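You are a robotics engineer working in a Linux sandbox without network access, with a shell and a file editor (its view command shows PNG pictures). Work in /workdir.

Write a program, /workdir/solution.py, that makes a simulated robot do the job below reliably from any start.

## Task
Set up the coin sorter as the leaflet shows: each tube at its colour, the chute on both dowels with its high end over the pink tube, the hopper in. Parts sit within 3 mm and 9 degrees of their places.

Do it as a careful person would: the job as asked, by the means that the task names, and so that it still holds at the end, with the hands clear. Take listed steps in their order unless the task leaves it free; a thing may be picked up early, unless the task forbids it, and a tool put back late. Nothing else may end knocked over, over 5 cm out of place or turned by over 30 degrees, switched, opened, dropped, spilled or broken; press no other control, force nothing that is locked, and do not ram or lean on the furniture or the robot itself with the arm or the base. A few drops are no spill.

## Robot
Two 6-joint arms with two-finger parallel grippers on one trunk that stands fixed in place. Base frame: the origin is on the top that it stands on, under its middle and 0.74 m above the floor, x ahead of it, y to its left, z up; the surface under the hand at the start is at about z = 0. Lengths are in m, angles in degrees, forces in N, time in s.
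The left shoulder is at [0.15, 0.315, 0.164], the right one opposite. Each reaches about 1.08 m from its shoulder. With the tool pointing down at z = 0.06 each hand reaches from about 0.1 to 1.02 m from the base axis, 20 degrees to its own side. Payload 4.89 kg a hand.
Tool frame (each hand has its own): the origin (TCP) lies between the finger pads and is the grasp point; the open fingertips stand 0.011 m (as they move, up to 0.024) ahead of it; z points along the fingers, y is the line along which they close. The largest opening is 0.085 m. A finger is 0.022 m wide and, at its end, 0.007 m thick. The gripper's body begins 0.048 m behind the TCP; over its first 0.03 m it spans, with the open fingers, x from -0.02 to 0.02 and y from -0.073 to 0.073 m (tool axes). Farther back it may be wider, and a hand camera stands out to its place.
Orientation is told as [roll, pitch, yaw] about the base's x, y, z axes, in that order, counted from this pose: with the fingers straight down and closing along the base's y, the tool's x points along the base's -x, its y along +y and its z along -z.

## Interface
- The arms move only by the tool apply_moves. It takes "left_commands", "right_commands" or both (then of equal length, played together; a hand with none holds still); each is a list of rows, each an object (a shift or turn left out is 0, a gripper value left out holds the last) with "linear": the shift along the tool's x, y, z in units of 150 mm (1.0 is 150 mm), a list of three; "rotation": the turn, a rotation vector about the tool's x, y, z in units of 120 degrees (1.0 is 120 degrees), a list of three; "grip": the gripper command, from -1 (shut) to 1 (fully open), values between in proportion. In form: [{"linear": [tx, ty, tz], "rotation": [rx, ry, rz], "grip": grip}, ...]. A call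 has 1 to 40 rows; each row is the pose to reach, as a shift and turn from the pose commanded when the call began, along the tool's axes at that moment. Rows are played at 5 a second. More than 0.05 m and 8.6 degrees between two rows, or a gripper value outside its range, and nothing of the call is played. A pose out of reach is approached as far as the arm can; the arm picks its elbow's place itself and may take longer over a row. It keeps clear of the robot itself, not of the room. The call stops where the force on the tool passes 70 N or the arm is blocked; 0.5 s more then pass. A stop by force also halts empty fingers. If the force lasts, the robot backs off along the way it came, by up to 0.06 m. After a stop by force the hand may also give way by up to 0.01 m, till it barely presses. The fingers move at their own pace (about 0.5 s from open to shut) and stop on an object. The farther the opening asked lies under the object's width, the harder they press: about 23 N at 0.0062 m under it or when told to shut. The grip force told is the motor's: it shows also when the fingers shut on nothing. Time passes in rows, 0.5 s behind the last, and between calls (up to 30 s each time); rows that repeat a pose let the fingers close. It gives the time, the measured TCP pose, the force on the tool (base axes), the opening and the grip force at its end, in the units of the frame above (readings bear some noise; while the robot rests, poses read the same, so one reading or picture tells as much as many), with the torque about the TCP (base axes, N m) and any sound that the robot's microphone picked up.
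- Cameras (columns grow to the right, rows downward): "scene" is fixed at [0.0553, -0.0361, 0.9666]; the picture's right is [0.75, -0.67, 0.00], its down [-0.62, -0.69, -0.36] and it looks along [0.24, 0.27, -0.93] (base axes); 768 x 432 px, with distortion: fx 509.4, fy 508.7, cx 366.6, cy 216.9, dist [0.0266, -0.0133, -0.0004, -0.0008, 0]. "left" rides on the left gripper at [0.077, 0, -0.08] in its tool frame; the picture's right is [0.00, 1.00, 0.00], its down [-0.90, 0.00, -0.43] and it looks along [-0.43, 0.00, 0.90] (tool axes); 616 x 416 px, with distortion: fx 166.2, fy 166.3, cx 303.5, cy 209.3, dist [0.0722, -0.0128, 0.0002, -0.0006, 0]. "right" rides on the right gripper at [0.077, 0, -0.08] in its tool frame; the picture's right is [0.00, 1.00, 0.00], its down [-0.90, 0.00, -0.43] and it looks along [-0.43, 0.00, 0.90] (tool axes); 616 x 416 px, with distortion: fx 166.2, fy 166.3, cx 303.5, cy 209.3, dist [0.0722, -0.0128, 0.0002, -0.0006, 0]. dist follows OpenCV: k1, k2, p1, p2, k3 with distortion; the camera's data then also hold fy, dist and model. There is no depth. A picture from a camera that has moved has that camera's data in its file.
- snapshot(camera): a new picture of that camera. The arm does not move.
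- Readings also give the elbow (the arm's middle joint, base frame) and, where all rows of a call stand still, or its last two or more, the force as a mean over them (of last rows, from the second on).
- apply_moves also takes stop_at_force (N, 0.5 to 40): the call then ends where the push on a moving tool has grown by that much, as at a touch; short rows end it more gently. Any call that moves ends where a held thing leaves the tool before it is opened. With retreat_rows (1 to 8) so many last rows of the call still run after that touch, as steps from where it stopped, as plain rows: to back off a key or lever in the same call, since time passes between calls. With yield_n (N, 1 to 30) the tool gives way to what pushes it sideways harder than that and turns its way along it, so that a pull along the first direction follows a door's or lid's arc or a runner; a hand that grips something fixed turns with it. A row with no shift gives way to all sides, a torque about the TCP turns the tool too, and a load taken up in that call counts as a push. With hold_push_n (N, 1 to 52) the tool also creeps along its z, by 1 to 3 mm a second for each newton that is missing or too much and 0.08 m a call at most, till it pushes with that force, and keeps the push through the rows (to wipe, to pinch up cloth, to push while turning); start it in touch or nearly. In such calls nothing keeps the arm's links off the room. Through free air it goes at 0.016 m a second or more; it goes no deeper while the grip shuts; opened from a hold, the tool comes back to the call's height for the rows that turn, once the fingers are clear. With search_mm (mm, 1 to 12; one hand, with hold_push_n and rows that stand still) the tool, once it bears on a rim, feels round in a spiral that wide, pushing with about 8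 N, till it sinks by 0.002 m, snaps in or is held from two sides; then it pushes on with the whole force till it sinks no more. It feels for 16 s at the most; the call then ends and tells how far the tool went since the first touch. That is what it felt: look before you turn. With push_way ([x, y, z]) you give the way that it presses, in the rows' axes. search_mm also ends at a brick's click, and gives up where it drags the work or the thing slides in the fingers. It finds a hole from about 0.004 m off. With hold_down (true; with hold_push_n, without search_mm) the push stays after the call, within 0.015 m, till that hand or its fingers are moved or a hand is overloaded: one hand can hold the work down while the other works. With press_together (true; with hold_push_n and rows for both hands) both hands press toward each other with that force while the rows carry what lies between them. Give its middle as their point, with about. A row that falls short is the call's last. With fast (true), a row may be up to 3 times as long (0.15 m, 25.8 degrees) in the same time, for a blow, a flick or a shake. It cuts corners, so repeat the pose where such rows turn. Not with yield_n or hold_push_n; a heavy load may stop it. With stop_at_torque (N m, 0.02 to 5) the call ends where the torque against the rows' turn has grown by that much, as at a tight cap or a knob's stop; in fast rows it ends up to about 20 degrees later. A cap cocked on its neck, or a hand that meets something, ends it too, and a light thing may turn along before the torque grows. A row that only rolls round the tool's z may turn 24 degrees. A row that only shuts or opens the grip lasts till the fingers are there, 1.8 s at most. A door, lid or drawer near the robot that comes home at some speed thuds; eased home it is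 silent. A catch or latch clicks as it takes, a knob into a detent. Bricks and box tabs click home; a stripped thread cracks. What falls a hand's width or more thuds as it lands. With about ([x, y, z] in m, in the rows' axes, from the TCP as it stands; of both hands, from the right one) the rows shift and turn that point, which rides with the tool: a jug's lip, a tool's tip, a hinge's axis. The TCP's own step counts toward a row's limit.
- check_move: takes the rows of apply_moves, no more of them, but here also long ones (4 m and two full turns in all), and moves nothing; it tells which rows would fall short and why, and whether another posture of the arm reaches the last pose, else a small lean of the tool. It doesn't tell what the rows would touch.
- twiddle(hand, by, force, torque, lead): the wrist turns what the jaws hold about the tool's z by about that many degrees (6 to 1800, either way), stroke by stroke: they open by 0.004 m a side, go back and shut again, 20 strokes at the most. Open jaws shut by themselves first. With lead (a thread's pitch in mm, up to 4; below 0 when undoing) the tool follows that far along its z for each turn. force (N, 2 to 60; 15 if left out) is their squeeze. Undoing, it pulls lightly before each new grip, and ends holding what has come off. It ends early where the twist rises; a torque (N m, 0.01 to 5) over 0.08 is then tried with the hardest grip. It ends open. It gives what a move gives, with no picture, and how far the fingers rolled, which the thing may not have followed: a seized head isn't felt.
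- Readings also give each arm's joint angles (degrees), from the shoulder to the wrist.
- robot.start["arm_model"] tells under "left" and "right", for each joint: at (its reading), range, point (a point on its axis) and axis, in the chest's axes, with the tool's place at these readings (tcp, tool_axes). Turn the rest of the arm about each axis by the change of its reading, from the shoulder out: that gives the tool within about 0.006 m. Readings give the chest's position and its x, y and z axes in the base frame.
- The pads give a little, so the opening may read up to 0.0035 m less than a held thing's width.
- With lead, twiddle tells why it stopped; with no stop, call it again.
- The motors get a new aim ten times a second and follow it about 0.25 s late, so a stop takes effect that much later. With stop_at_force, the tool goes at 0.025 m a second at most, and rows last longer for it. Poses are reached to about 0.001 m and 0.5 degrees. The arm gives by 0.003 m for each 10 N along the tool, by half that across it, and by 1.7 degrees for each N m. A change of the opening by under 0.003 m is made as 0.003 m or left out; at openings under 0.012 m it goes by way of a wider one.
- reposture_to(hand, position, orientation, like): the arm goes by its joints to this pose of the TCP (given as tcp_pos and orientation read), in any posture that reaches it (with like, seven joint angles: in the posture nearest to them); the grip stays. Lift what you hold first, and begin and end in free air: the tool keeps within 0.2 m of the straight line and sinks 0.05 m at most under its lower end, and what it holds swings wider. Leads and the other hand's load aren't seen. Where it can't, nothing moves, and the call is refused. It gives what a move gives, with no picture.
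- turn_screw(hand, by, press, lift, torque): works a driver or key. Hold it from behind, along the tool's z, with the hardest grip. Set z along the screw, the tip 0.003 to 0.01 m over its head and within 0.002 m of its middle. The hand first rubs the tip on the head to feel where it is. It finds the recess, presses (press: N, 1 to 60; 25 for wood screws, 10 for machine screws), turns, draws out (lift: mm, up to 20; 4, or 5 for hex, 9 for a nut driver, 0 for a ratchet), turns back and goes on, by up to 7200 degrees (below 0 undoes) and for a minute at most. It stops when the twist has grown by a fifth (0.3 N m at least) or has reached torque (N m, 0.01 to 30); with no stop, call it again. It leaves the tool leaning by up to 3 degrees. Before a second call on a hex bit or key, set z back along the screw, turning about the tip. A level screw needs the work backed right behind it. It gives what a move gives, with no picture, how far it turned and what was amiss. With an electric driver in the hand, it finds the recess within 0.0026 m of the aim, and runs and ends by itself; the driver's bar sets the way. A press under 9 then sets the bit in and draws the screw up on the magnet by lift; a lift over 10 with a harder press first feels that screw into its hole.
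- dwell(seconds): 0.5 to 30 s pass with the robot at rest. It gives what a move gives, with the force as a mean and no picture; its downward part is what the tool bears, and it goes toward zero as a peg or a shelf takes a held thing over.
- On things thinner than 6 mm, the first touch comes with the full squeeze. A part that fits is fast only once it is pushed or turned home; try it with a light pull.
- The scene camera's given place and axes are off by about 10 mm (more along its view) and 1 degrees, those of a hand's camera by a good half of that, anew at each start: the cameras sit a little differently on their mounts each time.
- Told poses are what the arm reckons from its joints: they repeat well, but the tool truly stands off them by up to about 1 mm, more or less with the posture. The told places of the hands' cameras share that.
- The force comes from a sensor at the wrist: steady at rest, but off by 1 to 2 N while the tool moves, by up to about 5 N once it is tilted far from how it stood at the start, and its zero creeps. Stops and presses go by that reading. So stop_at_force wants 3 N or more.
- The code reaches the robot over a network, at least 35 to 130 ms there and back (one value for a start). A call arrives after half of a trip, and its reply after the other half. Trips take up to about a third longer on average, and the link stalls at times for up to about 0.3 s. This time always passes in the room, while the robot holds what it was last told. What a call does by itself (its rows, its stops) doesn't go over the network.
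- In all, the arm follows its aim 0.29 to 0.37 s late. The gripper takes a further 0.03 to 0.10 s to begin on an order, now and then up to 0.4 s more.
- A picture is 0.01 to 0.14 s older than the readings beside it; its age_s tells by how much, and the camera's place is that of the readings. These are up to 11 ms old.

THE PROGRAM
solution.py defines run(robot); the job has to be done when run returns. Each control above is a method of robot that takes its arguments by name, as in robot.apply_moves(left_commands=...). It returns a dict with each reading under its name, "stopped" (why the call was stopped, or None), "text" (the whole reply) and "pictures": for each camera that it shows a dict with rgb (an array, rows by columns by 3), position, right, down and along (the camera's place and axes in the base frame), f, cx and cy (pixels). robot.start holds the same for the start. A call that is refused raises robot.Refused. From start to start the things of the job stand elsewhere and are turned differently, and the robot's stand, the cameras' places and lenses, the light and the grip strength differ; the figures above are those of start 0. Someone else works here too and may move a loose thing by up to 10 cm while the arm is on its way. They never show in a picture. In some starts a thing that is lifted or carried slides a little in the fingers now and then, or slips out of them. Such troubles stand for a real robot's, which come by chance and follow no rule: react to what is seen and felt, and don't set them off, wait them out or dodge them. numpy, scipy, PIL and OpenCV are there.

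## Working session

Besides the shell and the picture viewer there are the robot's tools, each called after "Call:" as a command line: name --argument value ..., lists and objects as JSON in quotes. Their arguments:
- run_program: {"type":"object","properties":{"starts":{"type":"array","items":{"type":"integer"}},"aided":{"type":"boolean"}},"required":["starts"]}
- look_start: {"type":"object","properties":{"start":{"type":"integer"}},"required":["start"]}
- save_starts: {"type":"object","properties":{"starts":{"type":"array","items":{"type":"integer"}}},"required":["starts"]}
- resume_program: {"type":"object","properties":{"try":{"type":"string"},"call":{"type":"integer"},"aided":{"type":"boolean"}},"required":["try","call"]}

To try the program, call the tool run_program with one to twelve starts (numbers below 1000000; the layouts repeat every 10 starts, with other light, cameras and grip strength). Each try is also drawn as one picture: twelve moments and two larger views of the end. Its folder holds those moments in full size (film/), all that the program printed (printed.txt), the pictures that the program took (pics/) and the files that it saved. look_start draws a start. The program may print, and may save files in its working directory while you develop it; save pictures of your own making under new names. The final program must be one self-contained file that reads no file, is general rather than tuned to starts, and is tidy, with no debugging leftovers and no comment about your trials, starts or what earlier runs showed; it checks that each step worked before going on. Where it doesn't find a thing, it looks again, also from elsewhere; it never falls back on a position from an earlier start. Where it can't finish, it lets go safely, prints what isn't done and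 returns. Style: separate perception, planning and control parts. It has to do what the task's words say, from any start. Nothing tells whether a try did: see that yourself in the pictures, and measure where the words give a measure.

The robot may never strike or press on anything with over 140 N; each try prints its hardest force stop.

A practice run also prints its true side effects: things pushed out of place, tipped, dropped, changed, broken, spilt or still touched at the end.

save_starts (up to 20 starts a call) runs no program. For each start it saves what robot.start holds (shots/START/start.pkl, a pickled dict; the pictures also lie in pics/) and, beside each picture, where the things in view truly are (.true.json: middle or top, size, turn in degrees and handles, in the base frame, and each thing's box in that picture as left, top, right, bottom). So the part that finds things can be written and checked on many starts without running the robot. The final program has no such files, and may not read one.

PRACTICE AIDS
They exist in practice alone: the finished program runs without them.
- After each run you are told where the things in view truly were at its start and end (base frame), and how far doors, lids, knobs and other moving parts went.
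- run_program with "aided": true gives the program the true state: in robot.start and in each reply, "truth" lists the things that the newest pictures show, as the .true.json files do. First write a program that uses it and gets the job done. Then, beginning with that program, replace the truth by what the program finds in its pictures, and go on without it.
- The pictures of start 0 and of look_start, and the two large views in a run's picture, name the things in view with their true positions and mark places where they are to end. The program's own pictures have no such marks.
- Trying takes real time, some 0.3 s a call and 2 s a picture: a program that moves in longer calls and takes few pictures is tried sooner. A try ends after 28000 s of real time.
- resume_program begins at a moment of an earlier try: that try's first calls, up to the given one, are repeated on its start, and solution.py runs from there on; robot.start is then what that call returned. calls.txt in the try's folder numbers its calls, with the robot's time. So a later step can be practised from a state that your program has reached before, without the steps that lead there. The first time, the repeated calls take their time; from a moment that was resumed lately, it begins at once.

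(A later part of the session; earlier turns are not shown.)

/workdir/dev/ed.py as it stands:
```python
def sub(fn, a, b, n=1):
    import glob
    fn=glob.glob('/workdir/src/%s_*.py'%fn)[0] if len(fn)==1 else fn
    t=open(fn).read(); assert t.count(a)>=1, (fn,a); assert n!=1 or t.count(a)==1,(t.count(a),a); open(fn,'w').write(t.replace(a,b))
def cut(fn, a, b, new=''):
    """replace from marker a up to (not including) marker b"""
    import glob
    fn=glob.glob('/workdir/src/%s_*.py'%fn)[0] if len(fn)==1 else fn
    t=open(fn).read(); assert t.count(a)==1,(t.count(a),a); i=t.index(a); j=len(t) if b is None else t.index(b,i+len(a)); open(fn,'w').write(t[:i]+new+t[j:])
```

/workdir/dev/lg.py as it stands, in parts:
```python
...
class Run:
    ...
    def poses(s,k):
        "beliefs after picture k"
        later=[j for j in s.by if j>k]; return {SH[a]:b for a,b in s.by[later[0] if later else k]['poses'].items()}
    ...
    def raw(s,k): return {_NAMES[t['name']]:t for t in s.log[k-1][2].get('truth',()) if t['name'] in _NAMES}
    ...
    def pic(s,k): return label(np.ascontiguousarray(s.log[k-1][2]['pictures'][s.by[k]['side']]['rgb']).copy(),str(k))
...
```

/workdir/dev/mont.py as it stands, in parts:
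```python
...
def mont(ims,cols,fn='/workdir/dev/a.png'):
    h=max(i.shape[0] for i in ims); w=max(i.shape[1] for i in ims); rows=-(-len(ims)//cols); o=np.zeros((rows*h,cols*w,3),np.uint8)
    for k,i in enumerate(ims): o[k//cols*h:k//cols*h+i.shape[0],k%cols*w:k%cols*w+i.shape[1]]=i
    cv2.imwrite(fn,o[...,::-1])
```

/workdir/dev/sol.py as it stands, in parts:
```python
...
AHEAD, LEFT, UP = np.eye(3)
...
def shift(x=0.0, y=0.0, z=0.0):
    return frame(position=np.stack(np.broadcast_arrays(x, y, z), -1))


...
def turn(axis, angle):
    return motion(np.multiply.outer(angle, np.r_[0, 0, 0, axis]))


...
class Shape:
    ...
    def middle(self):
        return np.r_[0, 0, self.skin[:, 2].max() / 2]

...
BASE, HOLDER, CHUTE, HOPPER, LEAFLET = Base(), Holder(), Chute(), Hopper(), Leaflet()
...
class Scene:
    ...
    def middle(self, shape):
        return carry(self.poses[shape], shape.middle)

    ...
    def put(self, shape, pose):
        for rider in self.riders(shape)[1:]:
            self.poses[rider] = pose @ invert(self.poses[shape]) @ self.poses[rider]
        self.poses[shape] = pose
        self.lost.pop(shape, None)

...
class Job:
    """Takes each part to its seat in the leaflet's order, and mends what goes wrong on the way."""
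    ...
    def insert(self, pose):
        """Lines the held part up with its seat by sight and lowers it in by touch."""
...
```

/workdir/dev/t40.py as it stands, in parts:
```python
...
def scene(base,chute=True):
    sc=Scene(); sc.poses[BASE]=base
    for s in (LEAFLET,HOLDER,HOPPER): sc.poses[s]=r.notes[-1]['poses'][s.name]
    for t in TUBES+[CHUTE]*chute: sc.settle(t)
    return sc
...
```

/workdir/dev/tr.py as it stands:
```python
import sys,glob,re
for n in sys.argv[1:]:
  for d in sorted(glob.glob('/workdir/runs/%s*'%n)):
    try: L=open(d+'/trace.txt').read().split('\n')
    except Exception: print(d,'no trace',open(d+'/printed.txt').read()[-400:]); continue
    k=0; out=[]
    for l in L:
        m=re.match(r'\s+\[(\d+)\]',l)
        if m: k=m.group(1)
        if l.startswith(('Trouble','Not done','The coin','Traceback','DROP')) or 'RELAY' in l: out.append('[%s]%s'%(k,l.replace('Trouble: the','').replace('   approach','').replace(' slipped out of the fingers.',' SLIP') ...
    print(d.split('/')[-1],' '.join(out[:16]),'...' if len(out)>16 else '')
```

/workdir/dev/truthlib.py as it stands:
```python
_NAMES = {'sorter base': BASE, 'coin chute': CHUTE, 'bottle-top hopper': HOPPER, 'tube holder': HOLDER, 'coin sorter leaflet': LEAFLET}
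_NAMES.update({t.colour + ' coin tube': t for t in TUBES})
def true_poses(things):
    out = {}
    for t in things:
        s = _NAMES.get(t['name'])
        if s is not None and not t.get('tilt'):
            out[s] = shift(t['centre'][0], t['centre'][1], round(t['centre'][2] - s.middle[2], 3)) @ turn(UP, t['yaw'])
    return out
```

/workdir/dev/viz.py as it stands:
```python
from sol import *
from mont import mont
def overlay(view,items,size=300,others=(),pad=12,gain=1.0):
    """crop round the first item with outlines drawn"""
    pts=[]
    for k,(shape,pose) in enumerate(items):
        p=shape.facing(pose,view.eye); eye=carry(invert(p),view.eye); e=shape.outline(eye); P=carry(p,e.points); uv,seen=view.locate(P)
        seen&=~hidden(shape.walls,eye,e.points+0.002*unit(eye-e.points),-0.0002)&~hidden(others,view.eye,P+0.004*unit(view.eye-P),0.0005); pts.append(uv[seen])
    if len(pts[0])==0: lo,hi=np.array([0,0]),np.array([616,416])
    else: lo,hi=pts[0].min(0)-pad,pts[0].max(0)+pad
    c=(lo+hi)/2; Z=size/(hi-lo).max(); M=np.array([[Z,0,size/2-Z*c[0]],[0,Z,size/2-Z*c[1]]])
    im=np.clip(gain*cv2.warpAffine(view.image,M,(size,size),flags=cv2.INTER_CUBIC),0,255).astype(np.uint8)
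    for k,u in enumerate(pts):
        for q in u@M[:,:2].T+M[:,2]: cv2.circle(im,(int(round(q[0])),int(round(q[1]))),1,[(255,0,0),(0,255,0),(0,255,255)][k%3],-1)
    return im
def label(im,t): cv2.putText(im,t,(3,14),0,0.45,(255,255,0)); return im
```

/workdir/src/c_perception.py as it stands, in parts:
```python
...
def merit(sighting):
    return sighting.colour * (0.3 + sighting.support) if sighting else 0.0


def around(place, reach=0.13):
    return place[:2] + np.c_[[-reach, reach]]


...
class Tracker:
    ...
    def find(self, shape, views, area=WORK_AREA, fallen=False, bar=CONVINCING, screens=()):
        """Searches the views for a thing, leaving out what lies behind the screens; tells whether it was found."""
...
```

View /workdir/dev/a.png

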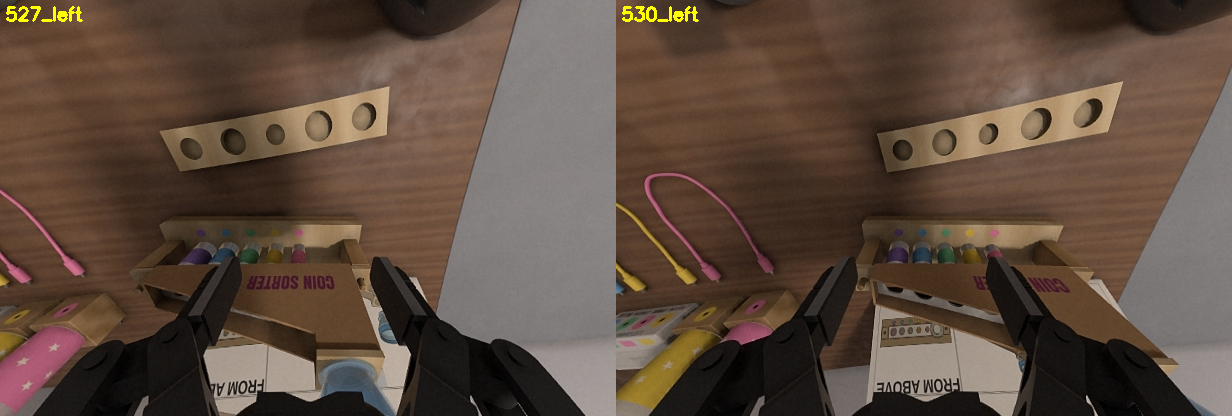

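```bash
cd /workdir; cat > dev/moved.py <<'E'
_w1 = Job.work_on; _done = set()
def _work_on(self, part):
    if part in (HOPPER, None) and part not in _done:
        _done.add(part); print('   BELIEF SHIFTED')
        step = (0.03, 0.05, 10) if part else (-0.045, -0.03, -8)
        self.scene.put(BASE, shift(*step[:2]) @ self.scene.poses[BASE] @ turn(UP, step[2]))
    return _w1(self, part)
Job.work_on = _work_on
E
./dev/mk dev/moved.py; cat dev/resume.txt
```

```text
dev 2112 lines
020_start40 211
020_start41 219
020_start42 243
020_start43 217
020_start44 252
```

Call:
resume_program --try "020_start40" --call 211 --aided true

```text
start 40: the program ran to its end; ended at 611 s after 129 calls; force stops 0; side effects: none; picture: runs/027_start40/film.png
truly, at the start (base frame, m): sorter base middle [0.382, 0.192, 0.051], turned -104.0 degrees; pink coin tube middle [0.245, 0.122, 0.035], turned 95.0 degrees; yellow coin tube middle [0.165, 0.107, 0.03], turned -1.0 degrees; green coin tube middle [0.079, 0.132, 0.03], turned 46.0 degrees; blue coin tube middle [0.147, 0.179, 0.03], turned 100.0 degrees; purple coin tube middle [0.241, 0.176, 0.035], turned 95.0 degrees; coin chute middle [0.292, 0.414, 0.046], turned 176.0 degrees; bottle-top hopper middle [0.266, -0.107, 0.028], turned 90.0 degrees; coin sorter leaflet middle [0.588, 0.13, 0.133], turned -94.0 degrees; pink plug middle [0.352, -0.152, 0.006], turned -90.0 degrees; tube holder middle [0.245, 0.122, 0.007], turned -85.0 degrees; pink plug middle [0.352, -0.248, 0.006], turned -90.0 degrees; pink lead middle [0.249, -0.2, 0.003]; yellow plug middle [0.352, -0.292, 0.006], turned -90.0 degrees
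truly, at the end (base frame, m): sorter base middle [0.382, 0.192, 0.051], turned -104.0 degrees; pink coin tube middle [0.395, 0.241, 0.048], turned 127.0 degrees; yellow coin tube middle [0.386, 0.206, 0.048], turned 35.0 degrees; green coin tube middle [0.378, 0.172, 0.048], turned 82.0 degrees; blue coin tube middle [0.369, 0.137, 0.048], turned 110.0 degrees; purple coin tube middle [0.36, 0.102, 0.048], turned 99.0 degrees; coin chute middle [0.383, 0.192, 0.13], turned -104.0 degrees; bottle-top hopper middle [0.405, 0.28, 0.191], turned -61.0 degrees
hopper
None
The coin sorter is set up.
calls 340 pics 32 real 427 cpu 59
```

```bash
cd /workdir; cut -c1-170 runs/027_start40/trace.txt | sed -n '/^hopper/,$p'
```

```text
hopper
   approach hopper right cost 0.1 tilt 0/0 seat 5s
   [249] confirm hopper True c0.91 s0.60 m0.82 err 0.2 1.0 -0.3
   [251] t427 right {'stop_at_force': 5} [0.2664, -0.1068, 0.0501] F [-0.5, 0.9, 1.5] w 0.07  []
   [252] confirm hopper True c0.67 s0.57 m0.59 err -0.1 0.4 0.3
   [256] held hopper c0.72 s0.38 m0.49 err 0.5 1.1 0.2 slid [-0.6  1.1 -0.5]
Trouble: there is no way to bring the hopper over its seat.
   [262] held hopper c0.76 s0.40 m0.54 err 1.2 0.8 -0.2 slid [0. 0. 0.]
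   [264] t446 right {'stop_at_force': 3.5} [0.2805, -0.0805, 0.0509] F [-0.8, 0.9, 1.1] w 0.0532 stopped in row 15 (right hand): the force on the tool change []
   let go hopper over seat -164.8
   [267] confirm hopper True c0.88 s0.59 m0.78 err 0.3 1.2 -0.1
hopper
   approach hopper right cost 0.1 tilt 0/0 seat 4s
   [270] confirm hopper True c0.90 s0.61 m0.81 err 0.1 1.5 0.1
   [272] t459 right {'stop_at_force': 5} [0.2801, -0.0801, 0.0505] F [-0.6, 0.7, 1.1] w 0.0707  []
   [273] confirm hopper True c0.69 s0.57 m0.60 err -0.3 1.1 0.4
   [277] held hopper c0.74 s0.35 m0.48 err 0.4 0.5 0.4 tilt 0.5/1 slid [-0.  0.  0.]
   [281] held hopper c0.76 s0.31 m0.46 err 0.4 -0.1 0.5 slid [-0. -0.  0.]
   [281] find chute 1 False c0.73 s0.11 m0.30 err -17.7 -63.2 -84.0 yaw -8.68  2.5s
   [281] confirm chute False c0.38 s0.07 m0.14 err 29.8 51.2 0.6 yaw 9.63
Trouble: the chute is not where it was.
   [287] held hopper c0.76 s0.37 m0.51 err -0.1 0.8 0.8 slid [-0.  0.  0.]
   [289] t490 right {'stop_at_force': 3.5} [0.2808, 0.3997, 0.0516] F [-0.9, 0.9, 1.7] w 0.0536 stopped in row 15 (right hand): the force on the tool change []
   let go hopper over seat -163.7
   [292] confirm hopper True c0.93 s0.53 m0.77 err 0.7 0.5 -0.4
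hopper
   [299] find base 2 True c0.90 s0.56 m0.78 err 1.2 0.5 0.1 yaw -0.22  13.9s
   [305] find base 2 True c0.70 s0.50 m0.56 err 0.7 0.6 0.6 yaw -0.18  11.3s
   approach hopper right cost 0.1 tilt 0/0 seat 23s
   [309] confirm hopper True c0.90 s0.59 m0.80 err 0.7 0.9 -0.1
   [311] t545 right {'stop_at_force': 5} [0.2807, 0.4005, 0.0508] F [-0.3, 0.7, 1.3] w 0.07  []
   [312] confirm hopper True c0.71 s0.50 m0.57 err 0.5 0.4 0.0
   [316] held hopper c0.70 s0.33 m0.44 err -0.4 1.2 0.7 slid [-0. -0.  0.]
   [319] held hopper c0.78 s0.31 m0.48 err 0.2 0.9 0.1 slid [-0. -0.  0.]
   [319] confirm chute True c0.73 s0.56 m0.63 err 0.4 0.6 0.2 yaw -0.34
   [323] held hopper c0.75 s0.32 m0.46 err 0.1 0.2 0.5 slid [-0. -0.  0.]
   [323] confirm chute True c0.79 s0.44 m0.59 err -0.0 0.3 0.1 yaw -0.25
   [325] t564 right {'stop_at_force': 4} [0.4055, 0.2813, 0.2149] F [-0.5, 1.5, 2.5] w 0.0536 stopped in row 15 (right hand): the force on the tool change []
   let go hopper over seat -0.9
   [328] sits hopper True c0.84 s0.71 m0.84 err 0.4 1.1 0.7
   BELIEF SHIFTED
None
   [338] find base 3 True c0.84 s0.55 m0.71 err 0.5 0.5 0.7 yaw -0.07  24.3s
   [338] confirm base True c0.89 s0.57 m0.77 err 0.5 0.5 0.7 yaw -0.10
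   [338] sits chute True c0.79 s0.56 m0.68 err -0.2 0.4 0.9 yaw -0.08
   [338] sits hopper True c0.88 s0.38 m0.60 err 0.0 1.1 0.5
The coin sorter is set up.
```

```bash
cd /workdir; python - <<'E'
import sys; sys.path.insert(0,'/workdir/dev')
from ed import sub
sub('c','''        area, bar = around(self.scene.middle(shape)), max(merit(sighting) + 0.08, self.CONVINCING)
        if merit(sighting) < self.CONVINCING + 0.06 and self.find(shape, views, area, True, bar):
''','''        whole = self.scene.whole(shape)
        area, bar = around(self.scene.middle(whole)), max(merit(sighting) + 0.08, self.CONVINCING)
        if merit(sighting) < self.CONVINCING + 0.06 and self.find(whole, views, area, True, bar):
''')
sub('b','''    def looks(self, shape):
''','''    def whole(self, shape):
        """The loose thing that this one moves with."""
        return BASE if shape in self.seated else shape

    def looks(self, shape):
''')
sub('f','''            missing = BASE if shape in self.scene.seated else shape
''','''            missing = self.scene.whole(shape)
''')
E
./dev/mk dev/moved.py
```

```text
dev 2117 lines
```

Call:
resume_program --try "020_start41" --call 219 --aided true

```text
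start 41: the program ran to its end; ended at 531 s after 72 calls; force stops 0; side effects: none; picture: runs/028_start41/film.png
truly, at the start (base frame, m): sorter base middle [0.348, 0.202, 0.051], turned -93.0 degrees; pink coin tube middle [0.137, 0.108, 0.03], turned 63.0 degrees; yellow coin tube middle [0.241, -0.018, 0.03], turned 115.0 degrees; green coin tube middle [0.153, 0.297, 0.03], turned -112.0 degrees; blue coin tube middle [0.062, 0.212, 0.03], turned 63.0 degrees; purple coin tube middle [0.127, 0.225, 0.03], turned 142.0 degrees; coin chute middle [0.334, 0.444, 0.046], turned 174.0 degrees; bottle-top hopper middle [0.356, -0.019, 0.028], turned 54.0 degrees; coin sorter leaflet middle [0.563, 0.086, 0.133], turned -95.0 degrees; pink plug middle [0.352, -0.152, 0.006], turned -90.0 degrees; tube holder middle [0.208, 0.19, 0.007], turned -90.0 degrees
truly, at the end (base frame, m): sorter base middle [0.348, 0.202, 0.051], turned -93.0 degrees; pink coin tube middle [0.351, 0.254, 0.048], turned 44.0 degrees; yellow coin tube middle [0.349, 0.219, 0.048], turned 112.0 degrees; green coin tube middle [0.346, 0.182, 0.048], turned 160.0 degrees; blue coin tube middle [0.344, 0.146, 0.048], turned 31.0 degrees; purple coin tube middle [0.342, 0.111, 0.048], turned 26.0 degrees; coin chute middle [0.348, 0.203, 0.13], turned -93.0 degrees; bottle-top hopper middle [0.353, 0.295, 0.191], turned 96.0 degrees
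hopper
None
The coin sorter is set up.
calls 291 pics 18 real 274 cpu 36
```

```bash
cd /workdir; cut -c1-170 runs/028_start41/trace.txt | sed -n '/^hopper/,$p'; ./dev/mk
```

```text
hopper
   approach hopper left cost 0.1 tilt 0/0 seat 9s
   [256] confirm hopper True c0.89 s0.57 m0.77 err -0.8 -0.3 0.1
   [258] t454 left {'stop_at_force': 5} [0.3552, -0.0191, 0.0506] F [0.1, -0.6, 0.2] w 0.0701  []
   [259] confirm hopper True c0.69 s0.56 m0.59 err -1.1 -0.3 -0.0
   [263] held hopper c0.73 s0.42 m0.52 err -1.7 0.4 0.3 slid [-0.4  0.4  0.5]
   [267] held hopper c0.76 s0.27 m0.44 err -0.8 -0.5 0.3 tilt 0.1/1 slid [-0. -0. -0.]
   [267] find base 1 True c0.74 s0.51 m0.60 err -0.0 0.3 0.1 yaw -0.21  6.9s
   [267] confirm chute True c0.75 s0.46 m0.57 err -0.2 -0.7 0.1 yaw -0.20
   [270] held hopper c0.76 s0.33 m0.48 err 0.2 -1.1 0.3 tilt 0.1/1 slid [-0. -0.  0.]
   [270] confirm chute True c0.73 s0.39 m0.50 err -0.2 -1.0 -0.0 yaw -0.03
   [274] held hopper c0.74 s0.34 m0.47 err -0.2 0.1 0.7 tilt 0.4/1 slid [-0. -0. -0.]
   [274] confirm chute True c0.77 s0.46 m0.59 err -0.7 -0.5 -0.1 yaw -0.12
   [276] t485 left {'stop_at_force': 4} [0.3526, 0.2943, 0.2144] F [0.3, -0.4, 0.7] w 0.0535 stopped in row 15 (left hand): the force on the tool changed []
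   let go hopper over seat -0.8
   [279] sits hopper True c0.82 s0.63 m0.76 err -0.6 -0.2 0.2
   BELIEF SHIFTED
None
   [289] find base 3 True c0.85 s0.41 m0.60 err -1.0 0.3 0.1 yaw -0.04  23.2s
   [289] confirm base True c0.92 s0.43 m0.67 err -1.1 0.3 0.1 yaw -0.06
   [289] sits chute True c0.78 s0.40 m0.55 err -1.3 -0.4 0.2 yaw 0.17
   [289] sits hopper True c0.86 s0.56 m0.74 err -0.8 0.2 0.4
The coin sorter is set up.
dev 2107 lines
```

Call:
run_program --starts '[60,61,62,63,64,65,66,67,68,69]' --aided true

```text
start 60: the program ran to its end; ended at 488 s after 278 calls; force stops 0; side effects: none; picture: runs/029_start60/film.png
truly, at the start (base frame, m): sorter base middle [0.382, 0.192, 0.051], turned -104.0 degrees; pink coin tube middle [0.245, 0.122, 0.035], turned 95.0 degrees; yellow coin tube middle [0.165, 0.107, 0.03], turned -1.0 degrees; green coin tube middle [0.079, 0.132, 0.03], turned 46.0 degrees; blue coin tube middle [0.147, 0.179, 0.03], turned 100.0 degrees; purple coin tube middle [0.241, 0.176, 0.035], turned 95.0 degrees; coin chute middle [0.292, 0.414, 0.046], turned 176.0 degrees; bottle-top hopper middle [0.266, -0.107, 0.028], turned 90.0 degrees; coin sorter leaflet middle [0.588, 0.13, 0.133], turned -94.0 degrees; pink plug middle [0.352, -0.152, 0.006], turned -90.0 degrees; tube holder middle [0.245, 0.122, 0.007], turned -85.0 degrees; pink plug middle [0.352, -0.248, 0.006], turned -90.0 degrees; pink lead middle [0.249, -0.2, 0.003]
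truly, at the end (base frame, m): sorter base middle [0.382, 0.192, 0.051], turned -104.0 degrees; pink coin tube middle [0.395, 0.242, 0.048], turned 119.0 degrees; yellow coin tube middle [0.386, 0.207, 0.048], turned 34.0 degrees; green coin tube middle [0.378, 0.172, 0.048], turned 81.0 degrees; blue coin tube middle [0.369, 0.137, 0.048], turned 115.0 degrees; purple coin tube middle [0.359, 0.102, 0.048], turned 89.0 degrees; coin chute middle [0.382, 0.192, 0.13], turned -105.0 degrees; bottle-top hopper middle [0.405, 0.281, 0.191], turned 105.0 degrees
hopper
None
The coin sorter is set up.
calls 278 pics 72 real 1033 cpu 113

start 61: the program ran to its end; ended at 561 s after 308 calls; force stops 1, the hardest at 70 N; side effects: none; picture: runs/029_start61/film.png
truly, at the start (base frame, m): sorter base middle [0.348, 0.202, 0.051], turned -93.0 degrees; pink coin tube middle [0.137, 0.108, 0.03], turned 63.0 degrees; yellow coin tube middle [0.241, -0.018, 0.03], turned 115.0 degrees; green coin tube middle [0.153, 0.297, 0.03], turned -112.0 degrees; blue coin tube middle [0.062, 0.212, 0.03], turned 63.0 degrees; purple coin tube middle [0.127, 0.225, 0.03], turned 142.0 degrees; coin chute middle [0.334, 0.444, 0.046], turned 174.0 degrees; bottle-top hopper middle [0.356, -0.019, 0.028], turned 54.0 degrees; coin sorter leaflet middle [0.563, 0.086, 0.133], turned -95.0 degrees; pink plug middle [0.352, -0.152, 0.006], turned -90.0 degrees; tube holder middle [0.208, 0.19, 0.007], turned -90.0 degrees; pink plug middle [0.352, -0.248, 0.006], turned -90.0 degrees; pink lead middle [0.249, -0.2, 0.003]; yellow plug middle [0.352, -0.292, 0.006], turned -90.0 degrees
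truly, at the end (base frame, m): sorter base middle [0.348, 0.202, 0.051], turned -93.0 degrees; pink coin tube middle [0.35, 0.254, 0.048], turned 41.0 degrees; yellow coin tube middle [0.349, 0.218, 0.048], turned 110.0 degrees; green coin tube middle [0.346, 0.183, 0.048], turned 162.0 degrees; blue coin tube middle [0.344, 0.147, 0.048], turned 30.0 degrees; purple coin tube middle [0.342, 0.11, 0.048], turned 26.0 degrees; coin chute middle [0.348, 0.203, 0.13], turned -93.0 degrees; bottle-top hopper middle [0.354, 0.294, 0.191], turned 82.0 degrees
hopper
None
The coin sorter is set up.
calls 308 pics 79 real 1144 cpu 121

start 62: the program ran to its end; ended at 523 s after 287 calls; force stops 0; side effects: none; picture: runs/029_start62/film.png
truly, at the start (base frame, m): sorter base middle [0.365, 0.194, 0.051], turned -72.0 degrees; pink coin tube middle [0.125, 0.161, 0.03], turned 81.0 degrees; yellow coin tube middle [0.213, 0.003, 0.03], turned -24.0 degrees; green coin tube middle [0.227, 0.34, 0.03], turned -2.0 degrees; blue coin tube middle [0.127, 0.076, 0.03], turned -156.0 degrees; purple coin tube middle [0.157, 0.223, 0.03], turned -88.0 degrees; coin chute middle [0.303, 0.463, 0.046], turned 149.0 degrees; bottle-top hopper middle [0.263, -0.064, 0.028], turned -18.0 degrees; coin sorter leaflet middle [0.595, 0.154, 0.133], turned -85.0 degrees; pink plug middle [0.352, -0.152, 0.006], turned -90.0 degrees; tube holder middle [0.208, 0.19, 0.007], turned -90.0 degrees; pink plug middle [0.352, -0.248, 0.006], turned -90.0 degrees; pink lead middle [0.249, -0.2, 0.003]
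truly, at the end (base frame, m): sorter base middle [0.365, 0.194, 0.051], turned -72.0 degrees; yellow coin tube middle [0.361, 0.21, 0.048], turned -29.0 degrees; green coin tube middle [0.372, 0.175, 0.048], turned 6.0 degrees; blue coin tube middle [0.382, 0.141, 0.048], turned 144.0 degrees; purple coin tube middle [0.394, 0.107, 0.048], turned -115.0 degrees; coin chute middle [0.365, 0.195, 0.13], turned -72.0 degrees; bottle-top hopper middle [0.338, 0.282, 0.191], turned 34.0 degrees
hopper
None
The coin sorter is set up.
calls 287 pics 74 real 1090 cpu 114

start 63: the program ran to its end; ended at 526 s after 290 calls; force stops 0; side effects: none; picture: runs/029_start63/film.png
truly, at the start (base frame, m): sorter base middle [0.342, 0.168, 0.051], turned 97.0 degrees; pink coin tube middle [0.201, 0.178, 0.035], turned 92.0 degrees; yellow coin tube middle [0.128, 0.149, 0.03], turned -104.0 degrees; green coin tube middle [0.233, 0.338, 0.03], turned -34.0 degrees; blue coin tube middle [0.072, 0.178, 0.03], turned 43.0 degrees; purple coin tube middle [0.16, 0.224, 0.03], turned 87.0 degrees; coin chute middle [0.442, 0.41, 0.046], turned 173.0 degrees; bottle-top hopper middle [0.248, -0.086, 0.028], turned -64.0 degrees; coin sorter leaflet middle [0.594, 0.137, 0.133], turned -88.0 degrees; pink plug middle [0.352, -0.152, 0.006], turned -90.0 degrees; pink plug middle [0.352, -0.248, 0.006], turned -90.0 degrees
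truly, at the end (base frame, m): sorter base middle [0.337, 0.168, 0.051], turned 97.0 degrees; pink coin tube middle [0.344, 0.116, 0.048], turned 81.0 degrees; yellow coin tube middle [0.339, 0.152, 0.048], turned -163.0 degrees; green coin tube middle [0.335, 0.188, 0.048], turned -35.0 degrees; blue coin tube middle [0.33, 0.223, 0.048], turned 18.0 degrees; purple coin tube middle [0.326, 0.259, 0.048], turned 78.0 degrees; coin chute middle [0.337, 0.167, 0.13], turned 97.0 degrees; bottle-top hopper middle [0.348, 0.077, 0.191], turned -48.0 degrees
hopper
None
The coin sorter is set up.
calls 290 pics 76 real 1110 cpu 116

start 64: the program ran to its end; ended at 490 s after 275 calls; force stops 0; side effects: none; picture: runs/029_start64/film.png
truly, at the start (base frame, m): sorter base middle [0.361, 0.271, 0.051], turned 105.0 degrees; pink coin tube middle [0.244, 0.233, 0.03], turned 37.0 degrees; yellow coin tube middle [0.227, 0.056, 0.03], turned 179.0 degrees; green coin tube middle [0.187, 0.476, 0.03], turned 84.0 degrees; blue coin tube middle [0.17, 0.181, 0.03], turned -54.0 degrees; purple coin tube middle [0.141, 0.283, 0.03], turned -43.0 degrees; coin chute middle [0.366, 0.493, 0.046], turned -2.0 degrees; bottle-top hopper middle [0.121, 0.048, 0.028], turned -160.0 degrees; coin sorter leaflet middle [0.567, 0.147, 0.133], turned -88.0 degrees; pink plug middle [0.352, -0.102, 0.006], turned -90.0 degrees; pink plug middle [0.352, -0.198, 0.006], turned -90.0 degrees; yellow plug middle [0.352, -0.242, 0.006], turned -90.0 degrees; pink lead middle [0.249, -0.15, 0.003]
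truly, at the end (base frame, m): sorter base middle [0.361, 0.271, 0.051], turned 105.0 degrees; pink coin tube middle [0.374, 0.221, 0.048], turned 26.0 degrees; yellow coin tube middle [0.365, 0.257, 0.048], turned -174.0 degrees; green coin tube middle [0.356, 0.291, 0.048], turned 40.0 degrees; blue coin tube middle [0.346, 0.326, 0.048], turned -65.0 degrees; purple coin tube middle [0.336, 0.361, 0.048], turned -53.0 degrees; coin chute middle [0.361, 0.271, 0.13], turned 106.0 degrees; bottle-top hopper middle [0.386, 0.183, 0.191], turned -92.0 degrees
hopper
None
The coin sorter is set up.
calls 275 pics 71 real 993 cpu 107

start 65: the program ran to its end; ended at 512 s after 284 calls; force stops 0; side effects: none; picture: runs/029_start65/film.png
truly, at the start (base frame, m): sorter base middle [0.352, 0.146, 0.051], turned 98.0 degrees; pink coin tube middle [0.228, 0.183, 0.035], turned 86.0 degrees; yellow coin tube middle [0.051, 0.13, 0.03], turned -82.0 degrees; green coin tube middle [0.265, 0.397, 0.03], turned -77.0 degrees; blue coin tube middle [0.155, 0.204, 0.03], turned -116.0 degrees; purple coin tube middle [0.149, 0.292, 0.03], turned -7.0 degrees; coin chute middle [0.298, 0.455, 0.046], turned 0.0 degrees; bottle-top hopper middle [0.263, -0.062, 0.028], turned -118.0 degrees; coin sorter leaflet middle [0.574, 0.096, 0.133], turned -85.0 degrees; pink plug middle [0.352, -0.152, 0.006], turned -90.0 degrees
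truly, at the end (base frame, m): sorter base middle [0.352, 0.146, 0.051], turned 99.0 degrees; pink coin tube middle [0.36, 0.095, 0.048], turned 84.0 degrees; yellow coin tube middle [0.355, 0.131, 0.048], turned -41.0 degrees; green coin tube middle [0.349, 0.166, 0.048], turned -82.0 degrees; blue coin tube middle [0.344, 0.202, 0.048], turned -138.0 degrees; purple coin tube middle [0.339, 0.238, 0.048], turned 3.0 degrees; coin chute middle [0.352, 0.146, 0.13], turned 99.0 degrees; bottle-top hopper middle [0.366, 0.055, 0.191], turned -96.0 degrees
hopper
None
The coin sorter is set up.
calls 284 pics 73 real 1051 cpu 113

start 66: the program ran to its end; ended at 475 s after 252 calls; force stops 0; side effects: none; picture: runs/029_start66/film.png
truly, at the start (base frame, m): sorter base middle [0.376, 0.48, 0.051], turned -94.0 degrees; pink coin tube middle [0.208, 0.595, 0.03], turned 100.0 degrees; yellow coin tube middle [0.182, 0.384, 0.03], turned -18.0 degrees; green coin tube middle [0.256, 0.54, 0.035], turned 92.0 degrees; blue coin tube middle [0.262, 0.378, 0.035], turned 92.0 degrees; purple coin tube middle [0.143, 0.608, 0.03], turned 106.0 degrees; coin chute middle [0.386, 0.727, 0.046], turned 176.0 degrees; bottle-top hopper middle [0.077, 0.24, 0.028], turned -76.0 degrees; pink plug middle [0.352, 0.052, 0.006], turned -90.0 degrees; yellow plug middle [0.352, 0.008, 0.006], turned -90.0 degrees; pink plug middle [0.352, 0.148, 0.006], turned -90.0 degrees; yellow plug middle [0.352, -0.088, 0.006], turned -90.0 degrees; pink lead middle [0.249, 0.1, 0.003]; yellow lead middle [0.248, -0.04, 0.003]
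truly, at the end (base frame, m): sorter base middle [0.376, 0.48, 0.051], turned -94.0 degrees; pink coin tube middle [0.38, 0.532, 0.048], turned 58.0 degrees; yellow coin tube middle [0.378, 0.496, 0.048], turned 116.0 degrees; green coin tube middle [0.375, 0.461, 0.048], turned 55.0 degrees; blue coin tube middle [0.373, 0.425, 0.048], turned 15.0 degrees; purple coin tube middle [0.369, 0.389, 0.048], turned 69.0 degrees; coin chute middle [0.376, 0.481, 0.13], turned -94.0 degrees; bottle-top hopper middle [0.384, 0.573, 0.191], turned -85.0 degrees
hopper
None
The coin sorter is set up.
calls 252 pics 65 real 812 cpu 71

start 67: the program ran to its end; ended at 545 s after 295 calls; force stops 0; side effects: none; picture: runs/029_start67/film.png
truly, at the start (base frame, m): sorter base middle [0.355, 0.182, 0.051], turned -99.0 degrees; pink coin tube middle [0.234, 0.231, 0.03], turned 24.0 degrees; yellow coin tube middle [0.195, 0.045, 0.03], turned -37.0 degrees; green coin tube middle [0.233, 0.449, 0.03], turned 38.0 degrees; blue coin tube middle [0.082, 0.199, 0.03], turned 155.0 degrees; coin chute middle [0.377, 0.502, 0.046], turned 104.0 degrees; bottle-top hopper middle [0.332, -0.076, 0.028], turned 58.0 degrees; coin sorter leaflet middle [0.566, 0.222, 0.133], turned -93.0 degrees; pink plug middle [0.352, -0.152, 0.006], turned -90.0 degrees; pink plug middle [0.352, -0.248, 0.006], turned -90.0 degrees; pink lead middle [0.249, -0.2, 0.003]; yellow plug middle [0.352, -0.292, 0.006], turned -90.0 degrees; tube holder middle [0.196, 0.232, 0.007], turned -89.0 degrees
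truly, at the end (base frame, m): sorter base middle [0.355, 0.182, 0.051], turned -99.0 degrees; yellow coin tube middle [0.357, 0.197, 0.048], turned -48.0 degrees; green coin tube middle [0.352, 0.161, 0.048], turned 14.0 degrees; blue coin tube middle [0.346, 0.126, 0.048], turned 128.0 degrees; purple coin tube middle [0.34, 0.09, 0.048], turned -128.0 degrees; coin chute middle [0.355, 0.182, 0.13], turned -99.0 degrees; bottle-top hopper middle [0.369, 0.273, 0.191], turned 107.0 degrees
hopper
None
The coin sorter is set up.
calls 295 pics 75 real 1054 cpu 112

start 68: the program ran to its end; ended at 931 s after 481 calls; force stops 0; side effects: none; picture: runs/029_start68/film.png
truly, at the start (base frame, m): sorter base middle [0.336, 0.214, 0.051], turned -92.0 degrees; pink coin tube middle [0.082, 0.197, 0.03], turned 98.0 degrees; yellow coin tube middle [0.149, -0.004, 0.03], turned -125.0 degrees; blue coin tube middle [0.123, 0.13, 0.03], turned -86.0 degrees; purple coin tube middle [0.215, 0.237, 0.035], turned 91.0 degrees; coin chute middle [0.306, 0.433, 0.046], turned -178.0 degrees; bottle-top hopper middle [0.294, -0.058, 0.028], turned -178.0 degrees; coin sorter leaflet middle [0.525, 0.142, 0.133], turned -87.0 degrees; pink plug middle [0.352, -0.152, 0.006], turned -90.0 degrees; pink plug middle [0.352, -0.248, 0.006], turned -90.0 degrees; tube holder middle [0.215, 0.183, 0.007], turned -89.0 degrees; pink lead middle [0.249, -0.2, 0.003]
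truly, at the end (base frame, m): sorter base middle [0.336, 0.214, 0.051], turned -92.0 degrees; pink coin tube middle [0.338, 0.266, 0.048], turned 70.0 degrees; yellow coin tube middle [0.336, 0.231, 0.048], turned -152.0 degrees; green coin tube middle [0.336, 0.194, 0.048], turned 13.0 degrees; blue coin tube middle [0.334, 0.158, 0.048], turned -74.0 degrees; purple coin tube middle [0.333, 0.122, 0.048], turned 79.0 degrees; coin chute middle [0.336, 0.215, 0.13], turned -92.0 degrees; bottle-top hopper middle [0.34, 0.307, 0.191], turned -166.0 degrees
hopper
None
The coin sorter is set up.
calls 481 pics 122 real 1722 cpu 212

start 69: the program ran to its end; ended at 505 s after 282 calls; force stops 0; side effects: none; picture: runs/029_start69/film.png
truly, at the start (base frame, m): sorter base middle [0.372, 0.108, 0.051], turned -103.0 degrees; pink coin tube middle [0.133, 0.281, 0.03], turned -176.0 degrees; yellow coin tube middle [0.259, -0.017, 0.03], turned 163.0 degrees; green coin tube middle [0.066, 0.212, 0.03], turned -175.0 degrees; blue coin tube middle [0.266, 0.246, 0.03], turned 178.0 degrees; purple coin tube middle [0.208, 0.244, 0.035], turned 90.0 degrees; coin chute middle [0.372, 0.501, 0.046], turned 99.0 degrees; bottle-top hopper middle [0.164, -0.051, 0.028], turned -107.0 degrees; coin sorter leaflet middle [0.586, 0.24, 0.133], turned -87.0 degrees; pink plug middle [0.352, -0.152, 0.006], turned -90.0 degrees; tube holder middle [0.208, 0.19, 0.007], turned -90.0 degrees; pink plug middle [0.352, -0.248, 0.006], turned -90.0 degrees; pink lead middle [0.249, -0.2, 0.003]; yellow plug middle [0.352, -0.292, 0.006], turned -90.0 degrees
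truly, at the end (base frame, m): sorter base middle [0.372, 0.108, 0.051], turned -103.0 degrees; pink coin tube middle [0.384, 0.158, 0.048], turned 92.0 degrees; yellow coin tube middle [0.376, 0.124, 0.048], turned 64.0 degrees; green coin tube middle [0.369, 0.088, 0.048], turned 152.0 degrees; blue coin tube middle [0.36, 0.053, 0.048], turned 153.0 degrees; purple coin tube middle [0.352, 0.018, 0.048], turned 16.0 degrees; coin chute middle [0.373, 0.108, 0.13], turned -103.0 degrees; bottle-top hopper middle [0.393, 0.198, 0.191], turned -59.0 degrees
hopper
None
The coin sorter is set up.
calls 282 pics 73 real 1053 cpu 113
```

```bash
cd /workdir; python dev/tr.py 029 | cut -c1-400; df -h /workdir | tail -1
```

```text
029_start60 [276]The coin sorter is set up. 
029_start61 [231] left hand did not get where it was sent. [306]The coin sorter is set up. 
029_start62 [285]The coin sorter is set up. 
029_start63 [288]The coin sorter is set up. 
029_start64 [273]The coin sorter is set up. 
029_start65 [281]The coin sorter is set up. 
029_start66 [249]The coin sorter is set up. 
029_start67 [293]The coin sorter is set up. 
029_start68 [178] yellow tube SLIP [207] yellow tube SLIP [226] yellow tube right cost 9.5 tilt 0/0 RELAY 31s [245] yellow tube right cost 9.0 tilt 45/45 RELAY 17s [251] yellow tube is not between the fingers. [276] yellow tube left cost 9.9 tilt 45/45 RELAY 19s [283] yellow tube is not where it was. [302] yellow tube left cost 10.3 tilt 0/0 RELAY 22s [317] yellow tube SLIP [336] yellow tube left 
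029_start69 [279]The coin sorter is set up. 
/dev/vda        252G  8.1G   74G  10% /
```

```bash
cd /workdir; cut -c1-210 runs/029_start61/trace.txt | sed -n '/^chute/,/^hopper/p'; echo ======; cut -c1-210 runs/029_start63/trace.txt | sed -n '/^chute/,/^hopper/p'; grep -c search_mm runs/029_*/trace.txt
```

```text
chute
   [218] confirm base True c0.86 s0.53 m0.71 err -0.7 -0.5 -0.1 yaw -0.29
   [218] sits pink tube True c0.84 s0.38 m0.57 err -0.0 -1.2 -0.1
   [218] sits yellow tube True c0.94 s0.48 m0.73 err -1.0 -0.9 -0.0
   [218] sits green tube True c0.94 s0.40 m0.66 err -0.4 -1.1 -0.0
   [218] sits blue tube True c0.89 s0.42 m0.64 err -0.1 -1.1 -0.1
   [218] sits purple tube True c0.91 s0.39 m0.63 err -0.4 -0.5 -0.1
   approach chute left cost 1.8 tilt 0/0 seat 18s
   [225] confirm chute True c0.85 s0.63 m0.78 err -0.7 1.0 -0.1 yaw -0.20
   [227] t432 left {'stop_at_force': 5} [0.3551, 0.4424, 0.0408] F [-0.4, 0.0, 0.4] w 0.0545  []
   [228] confirm chute True c0.74 s0.40 m0.52 err -1.0 1.1 0.1 yaw -0.07
   [231] t436 left {} [0.3544, 0.4418, 0.0862] F [0.0, -0.6, -0.1] w 0.044 stopped in row 7 (left hand): the force on the tool passed i []
Trouble: the left hand did not get where it was sent.
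   [237] held chute c0.75 s0.52 m0.62 err -0.5 0.8 -0.5 yaw 0.07 slid [ 3.4 46.1 -0.7]
   [239] t450 left {'stop_at_force': 3.5} [0.4262, 0.4296, 0.0868] F [0.3, 0.2, 0.6] w 0.0433 stopped in row 15 (left hand): the force on the tool changed []
   let go chute over seat -83.8
   [242] confirm chute True c0.84 s0.66 m0.80 err -0.3 0.8 -0.4 yaw -0.03
chute
   [249] confirm base True c0.88 s0.53 m0.73 err 0.1 1.2 -0.1 yaw -0.20
   [249] sits pink tube True c0.86 s0.38 m0.59 err 0.9 0.5 -0.1
   [249] sits yellow tube True c0.92 s0.49 m0.73 err -0.1 0.6 -0.1
   [249] sits green tube True c0.93 s0.42 m0.68 err 0.5 0.5 -0.2
   [249] sits blue tube True c0.85 s0.48 m0.66 err 0.5 0.6 -0.3
   [249] sits purple tube True c0.89 s0.49 m0.71 err 0.7 1.3 -0.6
   approach chute left cost 0.7 tilt 0/0 seat 6s
   [253] confirm chute True c0.84 s0.64 m0.79 err -0.5 0.7 -0.3 yaw -0.03
   [255] t472 left {'stop_at_force': 5} [0.4226, 0.4293, 0.0406] F [0.0, -0.3, 0.2] w 0.054  []
   [256] confirm chute True c0.74 s0.34 m0.47 err -0.6 0.6 -0.7 yaw 0.16
   [260] held chute c0.74 s0.39 m0.50 err -0.2 1.0 -1.2 yaw -0.04 slid [-0. -0. -0.]
   [264] held chute c0.71 s0.36 m0.47 err 0.1 0.2 -0.8 yaw 0.10 tilt 0.4/1 slid [-0.  0. -0.]
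   [264] confirm base True c0.75 s0.48 m0.59 err 0.3 1.5 -0.1 yaw -0.37
   [268] held chute c0.72 s0.32 m0.45 err 0.4 0.3 -0.7 yaw -0.34 slid [ 0.  0. -0.]
   [270] t502 left {'stop_at_force': 4} [0.3496, 0.2253, 0.125] F [0.4, -0.6, 0.2] w 0.0433 stopped in row 18 (left hand): the force on the tool changed []
   let go chute over seat -0.5
   [273] sits chute True c0.81 s0.41 m0.58 err 0.7 0.4 -0.0 yaw -0.32
hopper
======
chute
   [225] confirm base True c0.82 s0.63 m0.77 err -1.2 0.0 1.0 yaw 0.47
   [225] sits pink tube True c0.85 s0.32 m0.52 err -0.8 0.9 1.0
   [225] sits yellow tube True c0.90 s0.40 m0.63 err -1.1 0.5 1.0
   [225] sits green tube True c0.79 s0.25 m0.43 err -1.3 0.2 1.0
   [225] sits blue tube True c0.84 s0.30 m0.51 err -1.2 0.7 1.0
   [225] sits purple tube True c0.90 s0.42 m0.65 err -2.1 0.6 1.0
   approach chute left cost 1.0 tilt 0/0 seat 20s
   [233] confirm chute True c0.82 s0.63 m0.76 err -1.0 -0.0 -0.3 yaw -0.19
   [235] t442 left {'stop_at_force': 5} [0.4625, 0.4076, 0.04] F [-0.3, -0.5, 0.1] w 0.0544  []
   [236] confirm chute True c0.71 s0.39 m0.49 err -1.4 -0.0 -0.2 yaw 0.06
   [240] held chute c0.70 s0.45 m0.52 err -0.5 -0.5 -1.1 yaw 0.01 slid [-0.8  1.7  1.1]
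   [243] held chute c0.71 s0.45 m0.53 err -0.1 -0.2 -1.7 yaw -0.35 tilt 0.3/1 slid [0. 0. 0.]
   [243] confirm base True c0.86 s0.49 m0.68 err -0.4 -0.7 0.7 yaw 0.57
   [247] held chute c0.70 s0.38 m0.48 err -0.2 -0.4 -2.1 yaw 0.62 tilt 0.2/1 slid [0. 0. 0.]
   [249] t464 left {'stop_at_force': 4} [0.3392, 0.1466, 0.1241] F [0.0, -0.1, 0.5] w 0.0435 stopped in row 20 (left hand): the force on the tool changed []
   let go chute over seat -2.4
   [252] sits chute True c0.79 s0.48 m0.61 err -0.5 0.4 0.0 yaw 0.57
hopper
runs/029_start60/trace.txt:0
runs/029_start61/trace.txt:0
runs/029_start62/trace.txt:0
runs/029_start63/trace.txt:1
runs/029_start64/trace.txt:0
runs/029_start65/trace.txt:1
runs/029_start66/trace.txt:0
runs/029_start67/trace.txt:0
runs/029_start68/trace.txt:0
runs/029_start69/trace.txt:0
```

```bash
cd /workdir/dev; python - <<'E'
from lg import *
r=Run('029_start61')
for k in range(226,240):
    n,kw,rep=r.log[k-1]
    print(k,n,{a:(len(b) if 'commands' in a else b) for a,b in kw.items()}, rep.get('left_tcp_pos'), rep.get('left_orientation'), rep.get('left_gripper_width'), rep.get('left_grasp_force'), rep.get('left_contact_force'))
print(r.log[230][2]['text'][:1200])
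print(r.log[230][1])
for k in (228,237): print(k,{s.name:(t['centre'],t['yaw'],t.get('tilt')) for s,t in r.raw(k).items() if s in (CHUTE,BASE,LEAFLET)})
mont([r.pic(k) for k in (225,228,237)],3)
E
grep -B6 -A6 search_mm ../runs/029_start6[35]/trace.txt | cut -c1-200 | sed 's/.*trace.txt//'
```

```text
226 apply_moves {'left_commands': 4} [0.3546, 0.442, 0.0953] [0.1, -0.2, -6.1] 0.0545 0.0 [-0.4, -0.5, 0.1]
227 apply_moves {'left_commands': 15, 'stop_at_force': 5} [0.3551, 0.4424, 0.0408] [0.1, -0.2, -6.1] 0.0545 0.0 [-0.4, 0.0, 0.4]
228 snapshot {'camera': 'left'} None None None None None
229 apply_moves {'left_commands': 1} [0.3551, 0.4424, 0.0411] [0.0, -0.2, -6.0] 0.0433 21.3 [-0.2, 0.1, 0.7]
230 apply_moves {'left_commands': 1} [0.3551, 0.4424, 0.041] [0.1, -0.3, -6.0] 0.0433 21.7 [0.0, -0.2, 0.7]
231 apply_moves {'left_commands': 9} [0.3544, 0.4418, 0.0862] [0.1, -0.2, -6.0] 0.044 0.4 [0.0, -0.6, -0.1]
232 dwell {'seconds': 1.5} [0.3544, 0.4418, 0.0865] [0.1, -0.2, -6.1] 0.0433 23.6 [0.2, -0.4, -0.1]
233 apply_moves {'left_commands': 6} [0.354, 0.4418, 0.1264] [0.1, -0.2, -6.0] 0.0433 24.1 [0.1, -0.3, -1.6]
234 check_move {'left_commands': 8} None None None None None
235 check_move {'left_commands': 7} None None None None None
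236 apply_moves {'left_commands': 9} [0.4221, 0.4295, 0.1058] [0.1, -0.3, -0.2] 0.0433 23.7 [-0.2, -0.3, -0.5]
237 snapshot {'camera': 'left'} None None None None None
238 apply_moves {'left_commands': 3} [0.4261, 0.4298, 0.0989] [-0.1, 0.9, -0.2] 0.0433 23.5 [-0.4, -0.6, -0.4]
239 apply_moves {'left_commands': 22, 'stop_at_force': 3.5} [0.4262, 0.4296, 0.0868] [-0.1, 0.8, -0.2] 0.0433 23.6 [0.3, 0.2, 0.6]
time_s: 436.0
left_tcp_pos: [0.3544, 0.4418, 0.0862]
left_orientation: [0.1, -0.2, -6.0]
left_contact_force: [0.0, -0.6, -0.1]
left_ft_torque: [0.05, 0.0, -0.01]
left_gripper_width: 0.044
left_grasp_force: 0.4
left_joint angles: [-31.3, -21.2, 0.0, 147.5, 126.5, 90.0, -37.4]
left_elbow: [-0.068, 0.3339, 0.56]
right_tcp_pos: [0.4393, -0.2446, 0.4752]
right_orientation: [0.0, -0.1, 6.0]
right_contact_force: [-0.2, 0.1, -0.3]
right_ft_torque: [-0.01, -0.02, 0.03]
right_gripper_width: 0.0853
right_grasp_force: 0.0
right_joint angles: [6.1, -9.9, 0.0, 79.8, 70.0, 90.0, 0.1]
right_elbow: [-0.0131, -0.421, 0.583]
left joints allow a turn about the tool's z of: [130.0, -210.0]
chest position: [0.0001, -0.0001, 0.164]
chest axes: [[1.0, 0.0, 0.0], [0.0, 1.0, 0.0], [0.0, 0.0, 1.0]]
stops so far: 1, the hardest at 70 N
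stopped in row 7 (left hand): the force on the tool passed its limit at 70 N (the readings are from after the stop); the commanded pose is now the measured one
{'left_commands': [{'linear': [-0.00034763590624486973, 1.3257548099702515e-05, -0.06190378437542707], 'rotation': [-1.771195309984296e-20, -3.493426239720061e-19, 2.6980757917784447e-18]}, {'linear': [-0.0006952718124889994, 2.6515096199034954e-05, -0.1238075687508541], 'rotation': [-1.771195309984296e-20, -3.493426239720061e-19, 2.6980757917784447e-18]}, {'linear': [-0.0010429077187338691, 3.9772644298367396e-05, -0.18571135312628118], 'rotation': [-3.065345886878271e-20, -3.493426239720061e-19, 2.6981484679828408e-18]}, {'linear': [-0.0013905436249783687, 5.303019239806991e-05, -0.2476151375017082], 'rotation': [-3.065345886878271e-20, -3.493426239720061e-19, 2.6981484679828408e-18]}, {'linear': [-0.0017381795312228685, 6.628774049740235e-05, -0.3095189218771352], 'rotation': [-4.3595168998435694e-20, -7.634740783494899e-19, 2.6981041223553304e-18]}, {'linear': [-0.002085815437466998, 7.954528859673479e-05, -0.37142270625256235], 'rotation': [-4.3595168998435694e-20, -7.634740783494899e-19, 2.6981041223553304e-18]}, {'linear': [-0.0024334513437114977, 9.280283669606723e-05, -0.43332649062798934], 'rotation': [-4.3595168998435694e-20, -7.634740783494899e-19, 2.6981041223553304e-18]}, {'linear': [-0.0024334513437114977, 9.280283669606723e-05, -0.43332649062798934], 'rotation': [-4.3595168998435694e-20, -7.634740783494899e-19, 2.6981041223553304e-18]}, {'linear': [-0.0024334513437114977, 9.280283669606723e-05, -0.43332649062798934], 'rotation': [-4.3595168998435694e-20, -7.634740783494899e-19, 2.6981041223553304e-18]}]}
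228 {'base': ([0.348, 0.202, 0.051], -93.0, 0), 'chute': ([0.334, 0.444, 0.046], 174.0, 0), 'leaflet': ([0.563, 0.086, 0.133], -95.0, 0)}
237 {'base': ([0.348, 0.202, 0.051], -93.0, 0), 'chute': ([0.397, 0.429, 0.065], 180.0, 0), 'leaflet': ([0.563, 0.086, 0.133], -95.0, 0)}
-   [154] held green tube c0.69 s0.58 m0.60 err -0.2 -0.6 1.8 slid [-0. -0. -0.]
-   [154] confirm base True c0.91 s0.68 m0.89 err -1.2 0.5 0.9 yaw -0.33
-   [158] held green tube c0.68 s0.59 m0.60 err -0.8 0.5 2.0 tilt 0.1/1 slid [-0.  0. -0.]
-   [158] confirm base True c0.87 s0.63 m0.81 err -1.1 0.8 1.1 yaw -0.32
-   [160] t310 right {'stop_at_force': 4} [0.339, 0.1905, 0.085] F [0.5, -0.6, 0.3] w 0.0253 stopped in row 6 (right hand): the force on the tool changed []
-   [161] t311 right {'stop_at_force': 8} [0.3392, 0.19, 0.0847] F [0.5, -0.5, 0.1] w 0.0253 stopped in row 5 (right hand): the force on the tool changed []
:   [162] t330 right {'hold_push_n': 8, 'search_mm': 4.0} [0.3365, 0.1894, 0.0704] F [-8.7, -3.2, 8.2] w 0.0248  []
-   let go green tube over seat -2.5
-   [165] sits green tube False c0.61 s0.44 m0.45 err -0.9 0.3 1.1
-   [172] confirm base True c0.84 s0.62 m0.78 err -1.2 0.3 1.0 yaw 0.47
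-   [172] sits green tube True c0.83 s0.29 m0.49 err -1.4 0.5 1.0
-yellow tube
-   approach yellow tube right cost 0.6 tilt 0/0 seat 10s
--
-   [109] held purple tube c0.73 s0.59 m0.65 err -0.1 -0.6 1.6 tilt 0.3/1 slid [-0. -0. -0.]
-   [109] confirm base True c0.94 s0.75 m0.99 err -0.4 0.6 0.1 yaw 0.41
-   [113] held purple tube c0.73 s0.62 m0.67 err -0.5 -0.4 1.6 tilt 0.2/1 slid [-0. -0. -0.]
-   [113] confirm base True c0.95 s0.67 m0.92 err -0.4 0.4 0.3 yaw 0.40
-   [115] t248 right {'stop_at_force': 4} [0.3377, 0.2399, 0.0842] F [0.6, 0.4, -0.8] w 0.03 stopped in row 6 (right hand): the force on the tool changed []
-   [116] t250 right {'stop_at_force': 8} [0.3376, 0.2397, 0.0831] F [0.3, 0.2, 0.6] w 0.03 stopped in row 5 (right hand): the force on the tool changed []
:   [117] t254 right {'hold_push_n': 8, 'search_mm': 4.0} [0.338, 0.2396, 0.0737] F [0.0, 0.1, 1.1] w 0.03 stopped in row 3 (right hand): it sank and bears again, or i []
-   let go purple tube over seat 1.0
-   [120] sits purple tube True c0.75 s0.50 m0.60 err -0.6 -0.3 0.3
-blue tube
-   approach blue tube right cost 0.4 tilt 0/0 seat 5s
-   [123] confirm blue tube True c0.87 s0.55 m0.74 err -0.4 -0.3 0.5
-   [125] t266 right {'stop_at_force': 5} [0.1544, 0.2049, 0.0558] F [-0.2, 0.7, 0.6] w 0.0407  []
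```

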